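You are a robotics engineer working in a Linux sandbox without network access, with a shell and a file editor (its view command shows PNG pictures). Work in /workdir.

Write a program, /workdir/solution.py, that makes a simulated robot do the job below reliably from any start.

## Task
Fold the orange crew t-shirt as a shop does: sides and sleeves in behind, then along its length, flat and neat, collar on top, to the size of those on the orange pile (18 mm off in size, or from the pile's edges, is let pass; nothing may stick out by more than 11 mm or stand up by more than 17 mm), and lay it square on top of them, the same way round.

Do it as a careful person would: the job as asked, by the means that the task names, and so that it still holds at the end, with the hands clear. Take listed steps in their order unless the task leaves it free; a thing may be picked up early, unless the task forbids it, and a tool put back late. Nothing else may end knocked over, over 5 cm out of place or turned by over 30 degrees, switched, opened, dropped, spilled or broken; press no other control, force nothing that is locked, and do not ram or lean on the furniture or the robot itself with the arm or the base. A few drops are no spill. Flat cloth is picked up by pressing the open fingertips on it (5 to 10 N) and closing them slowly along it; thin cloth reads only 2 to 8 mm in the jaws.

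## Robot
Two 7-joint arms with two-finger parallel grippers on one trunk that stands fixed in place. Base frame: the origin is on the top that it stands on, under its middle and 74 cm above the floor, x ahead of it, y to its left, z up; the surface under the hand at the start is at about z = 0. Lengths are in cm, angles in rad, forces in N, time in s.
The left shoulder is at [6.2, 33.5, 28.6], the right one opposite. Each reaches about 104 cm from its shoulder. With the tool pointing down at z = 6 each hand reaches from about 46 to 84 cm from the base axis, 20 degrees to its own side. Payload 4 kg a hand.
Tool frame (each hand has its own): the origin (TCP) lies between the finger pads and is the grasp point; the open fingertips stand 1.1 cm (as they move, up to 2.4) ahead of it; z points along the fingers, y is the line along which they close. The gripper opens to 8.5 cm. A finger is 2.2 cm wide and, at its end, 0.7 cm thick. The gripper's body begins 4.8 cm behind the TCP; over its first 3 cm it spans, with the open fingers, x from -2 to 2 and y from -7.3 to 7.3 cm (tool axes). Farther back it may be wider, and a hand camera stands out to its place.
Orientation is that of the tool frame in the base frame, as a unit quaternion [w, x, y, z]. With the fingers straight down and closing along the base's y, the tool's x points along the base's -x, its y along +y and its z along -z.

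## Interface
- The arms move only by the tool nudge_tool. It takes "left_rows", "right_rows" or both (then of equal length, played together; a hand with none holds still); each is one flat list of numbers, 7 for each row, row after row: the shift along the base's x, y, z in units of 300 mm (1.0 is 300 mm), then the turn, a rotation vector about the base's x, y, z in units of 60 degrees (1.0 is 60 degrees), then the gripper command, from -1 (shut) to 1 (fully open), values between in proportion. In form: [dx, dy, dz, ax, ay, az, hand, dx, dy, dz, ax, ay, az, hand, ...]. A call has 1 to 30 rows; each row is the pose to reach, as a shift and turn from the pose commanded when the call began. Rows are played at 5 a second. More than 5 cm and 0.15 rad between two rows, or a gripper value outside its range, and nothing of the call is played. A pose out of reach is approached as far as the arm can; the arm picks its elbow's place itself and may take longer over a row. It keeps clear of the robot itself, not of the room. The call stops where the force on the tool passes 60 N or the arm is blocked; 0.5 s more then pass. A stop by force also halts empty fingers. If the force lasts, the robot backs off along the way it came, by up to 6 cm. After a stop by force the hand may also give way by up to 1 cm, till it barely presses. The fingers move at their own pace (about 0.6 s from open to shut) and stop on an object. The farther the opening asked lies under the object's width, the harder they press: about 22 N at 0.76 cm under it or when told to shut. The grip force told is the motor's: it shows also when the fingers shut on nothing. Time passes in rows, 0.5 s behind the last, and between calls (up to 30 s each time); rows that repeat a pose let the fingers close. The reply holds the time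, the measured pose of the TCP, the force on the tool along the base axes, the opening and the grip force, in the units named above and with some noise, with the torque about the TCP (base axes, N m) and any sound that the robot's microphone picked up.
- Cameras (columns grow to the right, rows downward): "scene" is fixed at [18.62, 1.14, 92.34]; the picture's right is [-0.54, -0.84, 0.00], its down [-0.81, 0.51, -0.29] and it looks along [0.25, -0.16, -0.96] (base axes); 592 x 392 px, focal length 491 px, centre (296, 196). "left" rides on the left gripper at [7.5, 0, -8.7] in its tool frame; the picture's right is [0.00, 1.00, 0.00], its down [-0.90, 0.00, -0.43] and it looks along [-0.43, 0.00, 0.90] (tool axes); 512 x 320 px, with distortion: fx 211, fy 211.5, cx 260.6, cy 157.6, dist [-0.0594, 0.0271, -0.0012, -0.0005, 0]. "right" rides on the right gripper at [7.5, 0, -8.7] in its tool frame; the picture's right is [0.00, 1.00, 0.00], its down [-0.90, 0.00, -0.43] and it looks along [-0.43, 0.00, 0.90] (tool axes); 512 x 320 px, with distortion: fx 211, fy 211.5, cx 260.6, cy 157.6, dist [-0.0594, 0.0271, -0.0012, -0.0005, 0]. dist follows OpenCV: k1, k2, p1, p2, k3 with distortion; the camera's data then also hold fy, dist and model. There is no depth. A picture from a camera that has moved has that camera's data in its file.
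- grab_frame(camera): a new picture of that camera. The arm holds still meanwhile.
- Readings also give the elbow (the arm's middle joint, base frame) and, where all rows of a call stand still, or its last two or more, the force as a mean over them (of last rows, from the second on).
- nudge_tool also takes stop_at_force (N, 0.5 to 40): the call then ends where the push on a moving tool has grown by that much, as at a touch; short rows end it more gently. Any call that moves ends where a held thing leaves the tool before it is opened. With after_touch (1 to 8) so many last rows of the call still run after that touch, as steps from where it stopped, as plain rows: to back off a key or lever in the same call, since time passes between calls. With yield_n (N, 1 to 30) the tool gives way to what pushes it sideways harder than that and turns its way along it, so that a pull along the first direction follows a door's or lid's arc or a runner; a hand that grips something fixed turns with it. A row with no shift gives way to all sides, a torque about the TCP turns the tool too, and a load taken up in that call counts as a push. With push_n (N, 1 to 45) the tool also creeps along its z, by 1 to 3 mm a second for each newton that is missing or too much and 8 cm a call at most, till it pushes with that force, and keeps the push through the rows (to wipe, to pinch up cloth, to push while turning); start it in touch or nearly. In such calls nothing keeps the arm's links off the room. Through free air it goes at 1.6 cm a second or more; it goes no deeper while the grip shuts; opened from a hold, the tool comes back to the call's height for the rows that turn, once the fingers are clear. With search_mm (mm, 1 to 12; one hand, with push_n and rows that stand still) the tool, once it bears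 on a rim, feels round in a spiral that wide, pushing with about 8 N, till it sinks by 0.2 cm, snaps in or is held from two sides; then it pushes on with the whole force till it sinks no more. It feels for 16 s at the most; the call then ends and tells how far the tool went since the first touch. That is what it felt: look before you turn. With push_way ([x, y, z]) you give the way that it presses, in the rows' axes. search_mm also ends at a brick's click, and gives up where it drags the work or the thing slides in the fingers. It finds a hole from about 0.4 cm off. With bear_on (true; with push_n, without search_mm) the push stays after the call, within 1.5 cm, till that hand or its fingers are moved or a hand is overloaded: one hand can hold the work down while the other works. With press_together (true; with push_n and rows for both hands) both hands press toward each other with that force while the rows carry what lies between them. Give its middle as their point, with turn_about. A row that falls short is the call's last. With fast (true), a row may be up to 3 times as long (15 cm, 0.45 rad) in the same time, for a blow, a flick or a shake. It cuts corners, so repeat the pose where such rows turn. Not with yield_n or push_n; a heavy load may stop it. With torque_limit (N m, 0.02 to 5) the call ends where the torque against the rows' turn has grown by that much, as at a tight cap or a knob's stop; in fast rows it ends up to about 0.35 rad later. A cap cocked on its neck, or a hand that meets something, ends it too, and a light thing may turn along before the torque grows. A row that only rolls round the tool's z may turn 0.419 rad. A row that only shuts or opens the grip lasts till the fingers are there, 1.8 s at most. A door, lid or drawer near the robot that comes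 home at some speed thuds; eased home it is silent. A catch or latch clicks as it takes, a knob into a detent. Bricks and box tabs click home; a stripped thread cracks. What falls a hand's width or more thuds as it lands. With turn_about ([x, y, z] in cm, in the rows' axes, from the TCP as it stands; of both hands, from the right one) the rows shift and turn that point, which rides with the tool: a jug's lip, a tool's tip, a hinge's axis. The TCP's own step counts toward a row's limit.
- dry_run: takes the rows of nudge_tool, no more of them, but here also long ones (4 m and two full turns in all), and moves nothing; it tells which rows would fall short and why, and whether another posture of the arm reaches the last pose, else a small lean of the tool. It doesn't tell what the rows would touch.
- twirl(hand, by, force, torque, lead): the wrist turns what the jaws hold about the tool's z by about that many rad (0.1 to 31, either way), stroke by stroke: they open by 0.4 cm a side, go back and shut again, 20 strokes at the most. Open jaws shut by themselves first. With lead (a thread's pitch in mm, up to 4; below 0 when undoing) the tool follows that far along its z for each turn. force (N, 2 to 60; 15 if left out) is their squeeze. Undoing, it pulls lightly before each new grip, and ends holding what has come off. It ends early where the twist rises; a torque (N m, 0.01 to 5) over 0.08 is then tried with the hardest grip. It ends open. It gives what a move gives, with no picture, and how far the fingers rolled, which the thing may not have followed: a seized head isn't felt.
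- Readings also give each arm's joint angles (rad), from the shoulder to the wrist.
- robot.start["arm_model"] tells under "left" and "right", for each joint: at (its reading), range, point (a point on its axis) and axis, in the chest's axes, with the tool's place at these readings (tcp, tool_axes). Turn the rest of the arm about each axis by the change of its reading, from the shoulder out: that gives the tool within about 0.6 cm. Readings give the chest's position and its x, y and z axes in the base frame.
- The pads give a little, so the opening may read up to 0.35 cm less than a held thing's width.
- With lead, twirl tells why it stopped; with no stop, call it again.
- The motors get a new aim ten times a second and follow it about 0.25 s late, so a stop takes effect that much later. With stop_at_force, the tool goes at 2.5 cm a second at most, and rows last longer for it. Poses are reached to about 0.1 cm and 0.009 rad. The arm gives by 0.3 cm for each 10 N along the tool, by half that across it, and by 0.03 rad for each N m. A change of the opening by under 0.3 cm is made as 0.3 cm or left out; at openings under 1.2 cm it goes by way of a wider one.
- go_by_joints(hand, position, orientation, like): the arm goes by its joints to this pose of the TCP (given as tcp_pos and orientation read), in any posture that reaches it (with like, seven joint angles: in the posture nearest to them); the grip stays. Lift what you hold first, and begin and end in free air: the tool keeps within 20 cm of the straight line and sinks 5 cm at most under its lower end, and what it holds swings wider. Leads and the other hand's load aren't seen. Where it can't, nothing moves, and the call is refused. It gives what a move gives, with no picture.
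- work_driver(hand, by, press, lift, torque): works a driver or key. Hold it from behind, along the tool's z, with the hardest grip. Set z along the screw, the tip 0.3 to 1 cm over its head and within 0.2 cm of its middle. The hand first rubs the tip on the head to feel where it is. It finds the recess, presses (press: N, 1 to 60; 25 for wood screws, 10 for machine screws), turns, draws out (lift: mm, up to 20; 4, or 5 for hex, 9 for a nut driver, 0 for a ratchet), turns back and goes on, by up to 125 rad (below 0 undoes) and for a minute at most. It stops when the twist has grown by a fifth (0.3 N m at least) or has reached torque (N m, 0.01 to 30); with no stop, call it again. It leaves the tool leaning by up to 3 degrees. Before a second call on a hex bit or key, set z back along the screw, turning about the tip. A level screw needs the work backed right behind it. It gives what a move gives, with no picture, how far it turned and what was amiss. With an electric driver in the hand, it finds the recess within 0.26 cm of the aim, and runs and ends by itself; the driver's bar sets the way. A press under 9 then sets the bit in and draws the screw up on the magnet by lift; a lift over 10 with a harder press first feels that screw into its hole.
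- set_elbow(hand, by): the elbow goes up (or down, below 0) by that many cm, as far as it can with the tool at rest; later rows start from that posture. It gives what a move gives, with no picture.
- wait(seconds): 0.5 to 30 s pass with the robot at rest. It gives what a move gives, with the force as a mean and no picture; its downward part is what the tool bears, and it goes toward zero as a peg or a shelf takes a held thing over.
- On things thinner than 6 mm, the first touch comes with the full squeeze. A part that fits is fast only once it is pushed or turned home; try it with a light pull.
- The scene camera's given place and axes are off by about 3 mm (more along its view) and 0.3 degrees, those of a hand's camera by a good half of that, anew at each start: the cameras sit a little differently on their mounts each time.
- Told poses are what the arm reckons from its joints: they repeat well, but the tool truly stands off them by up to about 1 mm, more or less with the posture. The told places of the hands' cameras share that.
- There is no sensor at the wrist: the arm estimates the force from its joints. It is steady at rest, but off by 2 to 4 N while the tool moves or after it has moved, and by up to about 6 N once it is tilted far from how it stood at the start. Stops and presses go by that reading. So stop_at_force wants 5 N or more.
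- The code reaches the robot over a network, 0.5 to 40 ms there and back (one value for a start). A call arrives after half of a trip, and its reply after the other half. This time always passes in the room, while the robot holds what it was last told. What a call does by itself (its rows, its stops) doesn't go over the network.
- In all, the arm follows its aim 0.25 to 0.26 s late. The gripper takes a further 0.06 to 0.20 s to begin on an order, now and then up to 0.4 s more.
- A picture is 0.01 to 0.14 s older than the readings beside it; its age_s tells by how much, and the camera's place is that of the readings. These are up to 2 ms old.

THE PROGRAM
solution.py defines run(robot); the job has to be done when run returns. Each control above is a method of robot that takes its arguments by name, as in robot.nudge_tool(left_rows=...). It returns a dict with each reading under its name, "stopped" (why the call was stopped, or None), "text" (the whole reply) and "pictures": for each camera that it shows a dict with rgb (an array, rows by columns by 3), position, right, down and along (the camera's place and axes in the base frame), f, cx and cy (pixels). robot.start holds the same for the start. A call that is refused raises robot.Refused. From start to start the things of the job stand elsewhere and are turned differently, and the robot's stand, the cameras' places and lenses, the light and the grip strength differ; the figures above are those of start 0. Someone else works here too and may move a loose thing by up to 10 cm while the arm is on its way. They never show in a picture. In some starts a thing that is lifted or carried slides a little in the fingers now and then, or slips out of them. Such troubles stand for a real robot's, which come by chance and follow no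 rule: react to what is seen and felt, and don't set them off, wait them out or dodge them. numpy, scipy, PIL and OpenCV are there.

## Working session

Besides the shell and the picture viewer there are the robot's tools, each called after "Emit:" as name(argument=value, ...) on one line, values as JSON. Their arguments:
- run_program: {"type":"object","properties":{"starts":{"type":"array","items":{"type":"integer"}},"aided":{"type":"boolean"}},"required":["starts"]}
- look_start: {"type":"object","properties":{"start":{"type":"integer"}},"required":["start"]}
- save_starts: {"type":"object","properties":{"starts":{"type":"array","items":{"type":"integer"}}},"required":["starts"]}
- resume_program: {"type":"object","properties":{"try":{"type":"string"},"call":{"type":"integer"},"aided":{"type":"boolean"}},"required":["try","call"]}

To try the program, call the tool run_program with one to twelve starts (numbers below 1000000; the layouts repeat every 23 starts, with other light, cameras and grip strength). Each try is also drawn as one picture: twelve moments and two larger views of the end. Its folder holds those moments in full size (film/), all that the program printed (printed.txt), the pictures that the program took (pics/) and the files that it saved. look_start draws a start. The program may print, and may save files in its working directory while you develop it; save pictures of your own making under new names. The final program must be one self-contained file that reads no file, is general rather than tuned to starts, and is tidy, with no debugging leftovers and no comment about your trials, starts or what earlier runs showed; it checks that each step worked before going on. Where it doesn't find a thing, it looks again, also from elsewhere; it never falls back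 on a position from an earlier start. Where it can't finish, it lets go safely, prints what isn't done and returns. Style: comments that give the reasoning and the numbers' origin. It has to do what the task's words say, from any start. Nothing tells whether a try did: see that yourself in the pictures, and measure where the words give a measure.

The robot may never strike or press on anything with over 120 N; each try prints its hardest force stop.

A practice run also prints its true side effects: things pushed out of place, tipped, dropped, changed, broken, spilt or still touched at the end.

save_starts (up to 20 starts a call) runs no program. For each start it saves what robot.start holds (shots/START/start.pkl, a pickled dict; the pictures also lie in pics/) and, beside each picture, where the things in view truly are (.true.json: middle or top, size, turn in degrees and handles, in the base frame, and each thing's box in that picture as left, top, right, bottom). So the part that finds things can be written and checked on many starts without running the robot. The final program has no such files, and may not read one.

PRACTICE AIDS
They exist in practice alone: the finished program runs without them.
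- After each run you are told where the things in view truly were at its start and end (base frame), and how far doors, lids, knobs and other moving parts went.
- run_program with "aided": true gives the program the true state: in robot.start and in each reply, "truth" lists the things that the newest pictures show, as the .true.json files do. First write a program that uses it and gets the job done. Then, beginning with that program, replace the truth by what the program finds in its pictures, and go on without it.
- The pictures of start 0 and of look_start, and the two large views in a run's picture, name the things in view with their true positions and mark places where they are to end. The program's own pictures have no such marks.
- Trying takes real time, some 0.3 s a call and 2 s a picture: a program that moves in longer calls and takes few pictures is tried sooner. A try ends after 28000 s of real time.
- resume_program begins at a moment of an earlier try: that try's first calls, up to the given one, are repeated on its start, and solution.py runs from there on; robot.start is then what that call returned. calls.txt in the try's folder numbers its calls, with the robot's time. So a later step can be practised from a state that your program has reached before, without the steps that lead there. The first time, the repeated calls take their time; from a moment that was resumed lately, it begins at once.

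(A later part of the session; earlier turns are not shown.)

```bash
cd /workdir; wc -l src/*.py; cat src/a_base.py src/b_rig.py
```

```text
   249 src/a_base.py
   349 src/b_rig.py
   226 src/c_see.py
   222 src/d_bench.py
   182 src/e_shirt.py
   459 src/f_hands.py
   453 src/g_job.py
   280 src/h_pile.py
  2420 total
import contextlib
import itertools

import cv2
import numpy as np
from scipy import interpolate, ndimage, optimize
from scipy.spatial.transform import Rotation

HANDS = ("left", "right")
OTHER = {"left": "right", "right": "left"}
UP = np.array([0.0, 0.0, 1.0])
OPEN = 8.5                      # the gripper's full opening


class Trouble(Exception):
    """A step did not work; the shirt is looked at anew."""


class Lost(Exception):
    """The job cannot be finished."""


# ------------------------------------------------------------------ geometry

def unit(v):
    v = np.asarray(v, float)
    return v / np.maximum(np.linalg.norm(v, axis=-1, keepdims=True), 1e-9)


def norm(v):
    return np.linalg.norm(v, axis=-1)


def dot(a, b):
    return (a * b).sum(-1)


def at(xy, z=0.0):
    """The point over xy at the height z."""
    return np.array([xy[0], xy[1], z], float)


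def heading(degrees):
    return np.stack([np.cos(np.radians(degrees)), np.sin(np.radians(degrees))], -1)


def bearing(v):
    return np.degrees(np.arctan2(v[..., 1], v[..., 0]))


def left_of(v):
    return np.stack([-v[..., 1], v[..., 0]], -1)


def wrap(degrees):
    return (degrees + 180.0) % 360.0 - 180.0


def short(value, wanted):
    """By how much a value falls short of the one wanted."""
    return np.maximum(wanted - value, 0.0)


def turned(v, degrees):
    c, s = heading(degrees)
    return np.asarray(v, float) @ np.array([[c, s], [-s, c]])


class Frame:
    """An origin on the top and two directions; as arrays, many frames at once."""

    def __init__(self, origin, first, second):
        self.origin, self.first, self.second = (np.array(v, float) for v in (origin, first, second))

    def __getitem__(self, i):
        return Frame(self.origin[i], self.first[i], self.second[i])

    def way(self, uv):
        """Directions in the frame as directions on the top."""
        uv = np.asarray(uv, float)
        first, second = (v if uv.ndim == 1 else v[..., None, :] for v in (self.first, self.second))
        return uv[..., :1] * first + uv[..., 1:] * second

    def world(self, uv):
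        return self.way(uv) + (self.origin if np.ndim(uv) == 1 else self.origin[..., None, :])

    def local(self, xy):
        return np.stack([dot(xy - self.origin, v) for v in (self.first, self.second)], -1)

    def moved(self, pivot, shift, degrees):
        """This frame, shifted and turned about a point of its own."""
        first = heading(bearing(self.first) + degrees)
        second = left_of(first) * np.expand_dims(self.handedness(), -1)
        return Frame(self.world(pivot) + shift - pivot[0] * first - pivot[1] * second, first, second)

    def handedness(self):
        return np.sign(dot(left_of(self.first), self.second))


def facing(xy, degrees):
    return Frame(xy, heading(degrees), heading(degrees + 90))


def spin(axis, degrees):
    return Rotation.from_rotvec(unit(axis) * np.radians(degrees)).as_matrix()


def turns(axis, angles):
    """Rotation matrices about one unit axis, for an array of angles in rad."""
    k = np.cross(np.eye(3), axis)
    a = np.asarray(angles, float)[..., None, None]
    return np.eye(3) + np.sin(a) * k + (1 - np.cos(a)) * (k @ k)


def turn_between(r0, r1):
    return Rotation.from_matrix(r1 @ np.swapaxes(r0, -1, -2)).as_rotvec()


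def tool_down(closing, lean=(0.0, 0.0)):
    """The tool pointing down and closing along a level direction, then leaned:
    the fingers point toward `lean`, by as many degrees as that vector is long."""
    y = at(unit(closing))
    r = np.column_stack([np.cross(y, -UP), y, -UP])
    return spin(np.cross(at(lean), UP), norm(lean)) @ r if norm(lean) > 1e-6 else r


def fingertip(opening):
    """How far the fingertips stand ahead of the TCP. They swing on 5.7 cm links;
    the arc is fitted to the given 1.1 cm (open) and 2.4 cm (shut)."""
    return 1.1 + 5.715 * (np.sqrt(1 - (opening / 11.43 - 0.103) ** 2) - 0.767)


def tips_at(point, r, opening):
    """The TCP that sets the fingertips (2.2 cm wide, 0.7 thick) down round a point."""
    return point - r[:, 2] * fingertip(opening) + UP * (np.abs(r[2, :2]) @ (1.1, opening / 2 + 0.35))


# ---------------------------------------------------------------- kinematics

UPPER_ARM, FOREARM, WRIST_TO_TCP = 42.1, 31.45, 30.95      # from the arm model
CAMERA_PLACE = np.array([7.5, 0.0, -8.7])                   # in the tool frame
CAMERA_PITCH = 25.6             # degrees by which it looks in toward the fingers

# The hand as spheres in the tool frame (x, y, z, radius): fingers, knuckles,
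# body, flange, hand camera, and the housing that stands out behind that.
HAND_SPHERES = np.array([
    [0, 1.6, 0.5, 1.6], [0, -1.6, 0.5, 1.6], [0, 3.8, -5.5, 3.0], [0, -3.8, -5.5, 3.0],
    [0, 0, -10.5, 4.3], [0, 0, -17, 4.5], [0, 0, -24, 4.5],
    [7.7, 0, -10, 2.8], [5.5, 2.3, -16.5, 3.0], [5.5, -2.3, -16.5, 3.0]])
ARM_RADII = np.array([5.2] * 4 + [5.2] * 4 + [5.8] + [4.6] * 3 + [5.2])
RADII = np.r_[ARM_RADII, HAND_SPHERES[:, 3]]
N_COLUMN, ELBOW = 4, 8          # the first spheres are the fixed column


class Arm:
    """One arm's kinematics, for many postures at once (rows of seven angles)."""

    def __init__(self, start, hand):
        model = start["arm_model"][hand]
        chest = np.array(start["chest position"])
        self.reading = np.array(model["at"])
        self.low, self.high = np.array(model["range"]).T
        self.points = np.array(model["point"]) + chest
        self.axes = unit(model["axis"])
        self.tcp = np.array(model["tcp"]) + chest
        self.tool = Rotation.from_matrix(np.array(model["tool_axes"]).T).as_matrix()
        _, self.upright, points, axes = (v[0] for v in self.forward(np.zeros((1, 7))))
        self.shoulder = at(points[0], points[1, 2])
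        # Upright, the joints' axes alternate between +-z and +-y.
        self.signs = np.sign(axes[:, 1] + axes[:, 2])

    def forward(self, q):
        """TCP, tool axes, and each joint's point and axis."""
        r, shift = np.tile(np.eye(3), (len(q), 1, 1)), np.zeros((len(q), 3))
        points, axes = [], []
        for i in range(7):
            points.append(r @ self.points[i] + shift)
            axes.append(r @ self.axes[i])
            r = r @ turns(self.axes[i], q[:, i] - self.reading[i])
            shift = points[i] - r @ self.points[i]
        return r @ self.tcp + shift, r @ self.tool, np.stack(points, 1), np.stack(axes, 1)

    def follow(self, q, p, r, steps=2):
        """Least joint motion to a nearby pose: this is how the arm plays rows."""
        for _ in range(steps):
            tcp, tool, points, axes = self.forward(q)
            error = np.concatenate([(p - tcp) / 100, 0.3 * turn_between(tool, r)], 1)
            jac = np.concatenate([np.cross(axes, tcp[:, None] - points) / 100, 0.3 * axes], 2)
            damped = np.swapaxes(jac, 1, 2) @ jac + 1e-4 * np.eye(6)
            q = q + (jac @ np.linalg.solve(damped, error[..., None]))[..., 0]
            q = np.clip(q, self.low, self.high)
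        return q

    def postures(self, p, r, swivel):
        """Elbow-up postures for poses, the elbow swung by `swivel` rad about the
        line from the shoulder to the wrist."""
        def zyz(m):
            return (np.arctan2(m[:, 1, 2], m[:, 0, 2]), np.arccos(np.clip(m[:, 2, 2], -1, 1)),
                    np.arctan2(m[:, 2, 1], -m[:, 2, 0]))

        y = np.array([0.0, 1.0, 0.0])
        line = p - WRIST_TO_TCP * r[:, :, 2] - self.shoulder
        d = np.clip(norm(line), 15.0, UPPER_ARM + FOREARM - 0.1)
        elbow = np.arccos((d ** 2 - UPPER_ARM ** 2 - FOREARM ** 2) / (2 * UPPER_ARM * FOREARM))
        raised = np.arctan2(FOREARM * np.sin(elbow), UPPER_ARM + FOREARM * np.cos(elbow))
        pitch = np.arccos(unit(line)[:, 2]) - raised
        upper = (Rotation.from_rotvec(unit(line) * swivel[:, None]).as_matrix()
                 @ turns(UP, np.arctan2(line[:, 1], line[:, 0])) @ turns(y, pitch))
        a, b, c = zyz(upper)
        back = np.abs(c) > np.pi / 2            # the same posture with less twist
        first = np.c_[a + np.pi * back, np.where(back, -b, b), c + np.pi * back]
        wrist = zyz(np.swapaxes(upper @ turns(y, elbow), 1, 2) @ r @ self.upright.T)
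        q = np.c_[first, elbow, np.column_stack(wrist)] * self.signs
        return self.follow((q + np.pi) % (2 * np.pi) - np.pi, p, r, 3)

    def spheres(self, q):
        """Centres of the spheres (see RADII) that stand for the arm and hand."""
        tcp, tool, points, _ = self.forward(q)
        shoulder, elbow, wrist = points[:, 1], points[:, 3], points[:, 5]
        arm = [self.shoulder * [1, 1, f] + 0 * tcp for f in (0.1, 0.4, 0.7, 1.0)]
        arm += [shoulder + (elbow - shoulder) * f for f in (0.2, 0.4, 0.6, 0.8, 1.0)]
        arm += [elbow + (wrist - elbow) * f for f in (0.25, 0.5, 0.75, 1.0)]
        hand = tcp[:, None] + HAND_SPHERES[:, :3] @ np.swapaxes(tool, 1, 2)
        return np.concatenate([np.stack(arm, 1), hand], 1)

    def outward(self, xy):
        return unit(np.asarray(xy)[:2] - self.shoulder[:2])

    def easy_lean(self, p, wish=(0.0, 0.0), way=None, limit=90.0):
        """The lean of the tool (a vector as in tool_down) nearest to `wish` with which
        the arm is at ease at p: elbow neither stretched nor shut nor behind the
        shoulder, wrist not bent to its stop. It departs from `wish` by `limit`
        degrees at most, along `way` (else toward or away from the shoulder)."""
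        change = np.arange(-limit, limit + 1, 2.0)
        leans = wish + change[:, None] * (self.outward(p) if way is None else way)
        size = np.radians(norm(leans))
        pointing = np.c_[unit(leans) * np.sin(size)[:, None], -np.cos(size)]
        line = p - WRIST_TO_TCP * pointing - self.shoulder
        d = norm(line)
        elbow = np.arccos(np.clip((d ** 2 - UPPER_ARM ** 2 - FOREARM ** 2)
                                  / (2 * UPPER_ARM * FOREARM), -1, 1))
        out = unit(line[:, :2])
        pitch = np.arctan2((line[:, :2] * self.outward(p)).sum(1), line[:, 2]) - np.arctan2(
            FOREARM * np.sin(elbow), UPPER_ARM + FOREARM * np.cos(elbow))
        forearm = np.c_[out * np.sin(pitch + elbow)[:, None], np.cos(pitch + elbow)]
        wrist = np.arccos(np.clip((forearm * pointing).sum(1), -1, 1))
        cost = (np.radians(np.abs(change)) + short(70, d) + short(d, 31)
                + 20 * short(1.8, wrist) + 5 * short(pitch, 0))
        return leans[np.argmin(cost)]


# -------------------------------------------------------------------- motion

ROW_SHIFT, ROW_TURN = 4.8, 0.14     # just under a row's limits (5 cm, 0.15 rad)
SWIVELS = np.array([0.0, 0.3, -0.3, 0.6, -0.6, 0.9, -0.9])


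class Plan:
    """For each hand that takes part: its poses, the posture to begin in, and a note
    on which of its ways was picked. A plan for cloth also has the hands' holds, the
    frame that it ends in, and its kind."""
    holds = frame = kind = None

    def __init__(self, cost, poses, postures, notes):
        self.cost, self.poses, self.postures, self.notes = cost, poses, postures, notes

    def __len__(self):
        return len(next(iter(self.poses.values())))

    def leg(self, k):
        return {h: poses[k] for h, poses in self.poses.items()}


def attempt(planner, *arguments):
    """What a planner finds, or None."""
    try:
        return planner(*arguments)
    except Trouble:
        return None


def cheapest(plans):
    return min(filter(None, plans), key=lambda plan: plan.cost, default=None)


class Rig:
    """The two arms: checks moves on the model, then plays them."""

    def __init__(self, robot):
        self.robot = robot
        self.reply = robot.start
        self.arms = {h: Arm(robot.start, h) for h in HANDS}
        self.walls = []             # (normal, offset): the room is where normal . xy < offset
        self.block = None           # the pile, while the hands are to keep off it
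        self.aim = {h: self.pose(h) for h in HANDS}
        self.grip = {h: OPEN for h in HANDS}

    # Readings

    def pose(self, hand):
        w, x, y, z = self.reply[hand + "_orientation"]
        return np.array(self.reply[hand + "_tcp_pos"]), Rotation.from_quat([x, y, z, w]).as_matrix()

    def joints(self, hand):
        return np.array([self.reply[hand + "_joint angles"]])

    def spheres(self, hand):
        return self.arms[hand].spheres(self.joints(hand))

    def force(self, hand):
        return np.array(self.reply[hand + "_wrist_force"])

    def opening(self, hand):
        return self.reply[hand + "_opening"]

    # Checking moves. Costs under 1 are comfort; from 1 on a move is not made.

    @contextlib.contextmanager
    def on_pile(self):
        """Within this, moves may touch the pile."""
        pile, self.block = self.block, None
        try:
            yield
        finally:
            self.block = pile

    def strain(self, hand, q, spheres):
        """Cost of postures: joints near their stops, links near the walls, the top, the
        pile or the camera's mast, the hand near its own column."""
        arm = self.arms[hand]
        margin = np.minimum(q - arm.low, arm.high - q)
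        cost = (short(margin, 0.2) / 0.15).max(1) ** 2
        moving, radii = spheres[:, N_COLUMN:], RADII[N_COLUMN:]
        # With the wrist nearly straight, the true elbow may swing 14 cm off the model's.
        stray = np.interp(np.abs(q[:, 5:6]), (0.5, 0.9), (14, 0)) * (np.arange(N_COLUMN, len(RADII)) == ELBOW)
        for normal, offset in self.walls:
            gap = offset - moving[..., :2] @ normal - radii - stray
            cost += (short(gap.min(1), 8.0) / 5.0) ** 2
        gap = spheres[:, len(ARM_RADII) + 4:, 2] - HAND_SPHERES[4:, 3]      # all but the fingers
        cost += (short(gap.min(1), 4.5) / 2.5) ** 2
        # The mast's foot stands on the base axis, 6 cm in radius and 15 cm high; its
        # pole rises 9 cm behind that.
        foot = norm(moving - np.clip(moving, [-9, 0, 0], [0, 0, 12])) - 6.0
        pole = norm(moving[..., :2] - (-9, 0)) - 4.0
        cost += (short((np.minimum(foot, pole) - radii).min(1), 4.0) / 3.0) ** 2
        if self.block:
            gap = np.hypot(short(0, self.block.distance(moving[..., :2])), short(self.block.top, moving[..., 2])) - radii
            cost += (short(gap.min(1), 3.0) / 2.5) ** 2
        hand_part = spheres[:, len(ARM_RADII):]
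        gap = (norm(hand_part[:, :, None] - spheres[:, None, :N_COLUMN + 2])
               - HAND_SPHERES[:, 3, None] - RADII[:N_COLUMN + 2])
        cost += (short(gap.min((1, 2)), 5.0) / 3.0) ** 2
        return cost

    @staticmethod
    def crowding(a, b):
        """Cost of the two arms' nearness; they are to stay 2 cm apart."""
        gap = norm(a[:, :, None] - b[:, None]) - RADII[:, None] - RADII
        return (short(gap.min((1, 2)), 7.0) / 5.0) ** 2

    def trial(self, hand, ways, start=None):
        """Play one hand's ways, each (price, poses, note), on the model, from every
        elbow place (or from the posture `start`). Returns the playable ones, best
        first, as (cost, way, first posture, spheres at each pose)."""
        if not ways:
            return []
        arm, swivels = self.arms[hand], SWIVELS if start is None else SWIVELS[:1]
        p, r = (np.repeat([[pose[i] for pose in way[1]] for way in ways], len(swivels), 0) for i in (0, 1))
        swivel = np.tile(swivels, len(ways))
        first = q = arm.postures(p[:, 0], r[:, 0], swivel) if start is None else np.repeat(start, len(p), 0)
        worst, track = np.zeros(len(p)), []
        for k in range(p.shape[1]):
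            j = max(k - 1, 0)
            shift, turn = p[:, k] - p[:, j], turn_between(r[:, j], r[:, k])
            # Steps of 15 cm or 0.5 rad are short enough for the linear model.
            parts = int(max(norm(shift).max() / 15, norm(turn).max() / 0.5)) + 1
            for f in np.arange(1, parts + 1) / parts:
                goal = p[:, j] + shift * f
                q = arm.follow(q, goal, Rotation.from_rotvec(turn * f).as_matrix() @ r[:, j], 3)
                spheres = arm.spheres(q)
                missed = short(0.3, norm(arm.forward(q)[0] - goal)) * 3
                worst = np.maximum(worst, self.strain(hand, q, spheres) + missed)
                if worst.min() >= 1:
                    return []
            track.append(spheres)
        cost = worst + 0.1 * swivel ** 2 + np.repeat([way[0] for way in ways], len(swivels))
        cost = np.where(worst < 1, cost + 0.02 * np.abs(first - self.joints(hand)).max(1), np.inf)
        rank = cost.reshape(len(ways), -1).argsort(1).argsort(1).ravel()    # of each way, the three best
        track = np.stack(track, 1)
        return [(cost[i], ways[i // len(swivels)], first[i], track[i])
                for i in np.argsort(cost) if worst[i] < 1 and rank[i] < 3]

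    def rehearse(self, ways, breadth=24):
        """The best plan from ways for one hand or both, or None."""
        tried = {}
        for h in ways:
            tried[h] = self.trial(h, ways[h])[:breadth]
            if not tried[h]:
                return None
        best, least = None, np.inf
        for picks in itertools.product(*tried.values()):
            cost = sum(pick[0] for pick in picks)
            if cost < least and len(picks) == 2:
                near = self.crowding(picks[0][3], picks[1][3]).max()
                cost += near if near < 1 else np.inf
            if cost < least:
                best, least = dict(zip(ways, picks)), cost
        if best is None:
            return None
        return Plan(least, {h: v[1][1] for h, v in best.items()}, {h: v[2] for h, v in best.items()},
                    {h: v[1][2] for h, v in best.items()})

    def choose(self, prices, build, traits=None, tries=100):
        """Rehearse candidates, the cheapest first; build(i) gives one's ways. Those whose
        traits are like a tried one's are put back. Returns the index and the plan of the best."""
        found, order = None, np.array(prices, float)
        while tries > 0 and order.min() < (found[1].cost - 0.05 if found else 12.0):
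            i = order.argmin()
            order[i], tries = np.inf, tries - 1
            if traits is not None:
                order += 0.15 * (norm(traits - traits[i]) < 1)
            plan = self.rehearse(build(i))
            if plan:
                plan.cost += prices[i]
                if found is None or plan.cost < found[1].cost:
                    found = (i, plan)
                if plan.cost < prices[i] + 3:
                    tries = min(tries, 20)
        if found is None:
            raise Trouble("the arms do not reach")
        return found

    def reach(self, hand, xy, way=None, z=2.0, wish=0.0, limit=36.0):
        """A rough price for a hand at xy, z. Its wrist should be 31 to 69 cm from the
        shoulder; for that the tool may lean along `way` (else as it likes), best by
        `wish` degrees. The columns and the mast's foot want 18 cm."""
        shoulder = self.arms[hand].shoulder
        line = xy - shoulder[:2]
        ahead = norm(line) if way is None else dot(line, way)
        lean = np.linspace(-limit, limit, 13)
        back, up = WRIST_TO_TCP * heading(lean).T[::-1]
        d = np.sqrt(dot(line, line)[..., None] - 2 * ahead[..., None] * back + back ** 2 + (z + up - shoulder[2]) ** 2)
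        price = (short(d, 31) / 4) ** 2 + (short(69, d) / 3.5) ** 2 + ((lean - wish) / 70) ** 2
        return (price.min(-1) + (short(norm(line), 18) / 6) ** 2 + (short(np.hypot(norm(xy), z), 19) / 6) ** 2
                + (short(norm(xy - self.arms[OTHER[hand]].shoulder[:2]), 18) / 4) ** 2)

    def tangle(self, places):
        """A rough price for both hands at once: seen from above, the arms should stay
        20 cm apart and not cross."""
        gaps, crossed = [], True
        for hand, side in zip(HANDS, (1, -1)):
            own, other = (places[h] - self.arms[hand].shoulder[:2] for h in (hand, OTHER[hand]))
            gaps.append(norm(other - own * np.clip(dot(other, own) / dot(own, own), 0, 1)[..., None]))
            crossed = crossed & (side * dot(other, left_of(own)) > 0)
        return (short(np.minimum(*gaps) * np.where(crossed, -1, 1), 20) / 13) ** 2

    # Playing moves

    def play(self, *legs, **options):
        """Straight legs, one after the other. A leg maps a hand to (place, axes,
        opening), where None or nothing keeps a value; "step" shortens its rows and
        "rows" is their least number. Returns why the arms stopped early, or None."""
        hands = [h for h in HANDS if any(h in leg for leg in legs)]
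        now = {h: (*self.aim[h], self.grip[h]) for h in hands}
        path = []
        for leg in legs:
            new = {h: tuple(old if value is None else value for value, old
                            in zip((*leg.get(h, ()), None, None, None), now[h])) for h in hands}
            turn = {h: turn_between(now[h][1], new[h][1]) for h in hands}
            size = 3 if options.get("fast") else 1
            n = max(max(norm(new[h][0] - now[h][0]) / leg.get("step", ROW_SHIFT * size),
                        norm(turn[h]) / (ROW_TURN * size)) for h in hands)
            n = max(int(np.ceil(n)), leg.get("rows", 1))
            for f in np.arange(1, n + 1) / n:
                path.append({h: (now[h][0] + (new[h][0] - now[h][0]) * f,
                                 Rotation.from_rotvec(turn[h] * f).as_matrix() @ now[h][1],
                                 now[h][2] + (new[h][2] - now[h][2]) * f) for h in hands})
            now = new
        for i in range(0, len(path), 30):
            part = path[i:i + 30]
            rows = {h + "_rows": [float(v) for p, r, w in (row[h] for row in part) for v in (
                *((p - self.aim[h][0]) / 30), *(turn_between(self.aim[h][1], r) / (np.pi / 3)),
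                np.clip(2 * w / OPEN - 1, -1, 1))] for h in hands}
            self.reply = self.robot.nudge_tool(**rows, **options)
            stopped = self.reply["stopped"]
            for h in hands:
                p, r, self.grip[h] = part[-1][h]
                self.aim[h] = (p, r)
                if norm(self.pose(h)[0] - p) > 2.0 or norm(turn_between(self.pose(h)[1], r)) > 0.12:
                    stopped = stopped or "the pose was not reached"
            if stopped:
                self.aim = {h: self.pose(h) for h in HANDS}
                return stopped
        return None

    def withdraw(self, *legs):
        """Move hands that are meant to be empty: cloth leaving them is no fault."""
        for leg in legs:
            stopped = self.play(leg)
            if stopped and "left the tool" in stopped:
                stopped = self.play(leg)
            if stopped:
                raise Trouble(stopped)

    def move(self, *legs, **options):
        stopped = self.play(*legs, **options)
        if stopped:
            raise Trouble(stopped)

    def swing(self, hand, q):
        """Take an empty hand to a posture by its joints; where the robot finds no way
        for that, by rows along the joints' straight way."""
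        now = self.joints(hand)
        places, axes = self.arms[hand].forward(now + (q - now) * np.linspace(0.1, 1, 10)[:, None])[:2]
        p, r = places[-1], axes[-1]
        x, y, z, w = Rotation.from_matrix(r).as_quat()
        try:
            self.reply = self.robot.go_by_joints(
                hand=hand, position=p.tolist(), orientation=[w, x, y, z], like=q.tolist())
        except self.robot.Refused:
            return self.move(*({hand: pose} for pose in zip(places, axes)))
        self.aim[hand] = (p, r)
        if self.reply["stopped"] or norm(self.pose(hand)[0] - p) > 1.5:
            self.aim[hand] = self.pose(hand)
            raise Trouble(self.reply["stopped"] or "the posture was not reached")

    def way_cost(self, hand, q0, q1, other):
        """Cost of the joints' straight way past the other arm's spheres."""
        q = q0 + (q1 - q0) * np.linspace(0, 1, 13)[1:, None]
        spheres = self.arms[hand].spheres(q)
        low = short((spheres[:, N_COLUMN:, 2] - RADII[N_COLUMN:]).min(1), 6.0) / 2
        return (self.strain(hand, q, spheres) + self.crowding(spheres, other) + low).max()

    def rests(self, hand):
        """Postures in which a hand is out of the way, on its own side."""
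        arm = self.arms[hand]
        side = np.sign(arm.shoulder[1])
        poses = []
        for azimuth, height in itertools.product((0, 20, -15, 45, 70), (35, 50)):
            out = heading(side * azimuth)
            p = at(arm.shoulder[:2] + 42 * out, height)
            poses.append((p, tool_down(-left_of(out), arm.easy_lean(p))))
        p, r = (np.array(v) for v in zip(*poses))
        return arm.postures(p, r, np.zeros(len(p)))

    def take_up(self, postures):
        """Bring the empty hands into postures, one after the other and if need be
        by way of a rest, so that neither meets the other."""
        now = {h: self.joints(h)[0] for h in HANDS}
        routes = [[(h, postures[h]) for h in order] for order in itertools.permutations(postures)]
        routes += [[(h, q)] + route for route in list(routes) for h in HANDS for q in self.rests(h)]

        def cost(route):
            q, total = dict(now), 0.05 * len(route)
            for h, goal in route:
                total += self.way_cost(h, q[h], goal, self.arms[OTHER[h]].spheres(q[OTHER[h]][None]))
                q[h] = goal
            return total

        direct = min(routes[:len(postures)], key=cost)
        for h, goal in direct if cost(direct) < 0.6 else min(routes, key=cost):
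            if np.abs(goal - self.joints(h)[0]).max() > 0.01:
                self.swing(h, goal)

    def make_room(self, hand, q, poses):
        """A posture for the other hand that is clear of this one's coming poses."""
        arm, track = self.arms[hand], [q[None]]
        for (p0, r0), (p1, r1) in zip(poses, poses[1:]):
            for f in (0.25, 0.5, 0.75, 1.0):
                r = Rotation.from_rotvec(turn_between(r0, r1) * f).as_matrix() @ r0
                track.append(arm.follow(track[-1], (p0 + (p1 - p0) * f)[None], r[None], 3))
        swept = arm.spheres(np.concatenate(track))
        other = OTHER[hand]
        options = np.concatenate([self.joints(other), self.rests(other)])
        spheres = self.arms[other].spheres(options)
        cost = [self.crowding(swept, s[None]).max() for s in spheres]
        cost = cost + self.strain(other, options, spheres) + 0.002 * np.arange(len(options))
        return options[np.argmin(cost)]

    def begin(self, plan):
        """Take up a plan's first poses; a hand without a part makes room."""
        postures = dict(plan.postures)
        if len(postures) == 1:
            (hand, poses), = plan.poses.items()
            postures[OTHER[hand]] = self.make_room(hand, postures[hand], poses)
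        self.take_up(postures)

    def raise_elbows(self):
        """An elbow that is swung far out may be near a wall; straight up it is not."""
        for h, arm in self.arms.items():
            p, r = self.pose(h)
            top = arm.spheres(arm.postures(p[None], r[None], np.zeros(1)))[0, ELBOW, 2]
            if top - self.reply[h + "_elbow"][2] > 3:
                self.reply = self.robot.set_elbow(hand=h, by=float(top - self.reply[h + "_elbow"][2] - 1))

    def picture(self, camera):
        pic = dict(self.robot.grab_frame(camera=camera)["pictures"][camera])
        return Picture(pic, camera, {h: self.spheres(h)[0] for h in HANDS})
```

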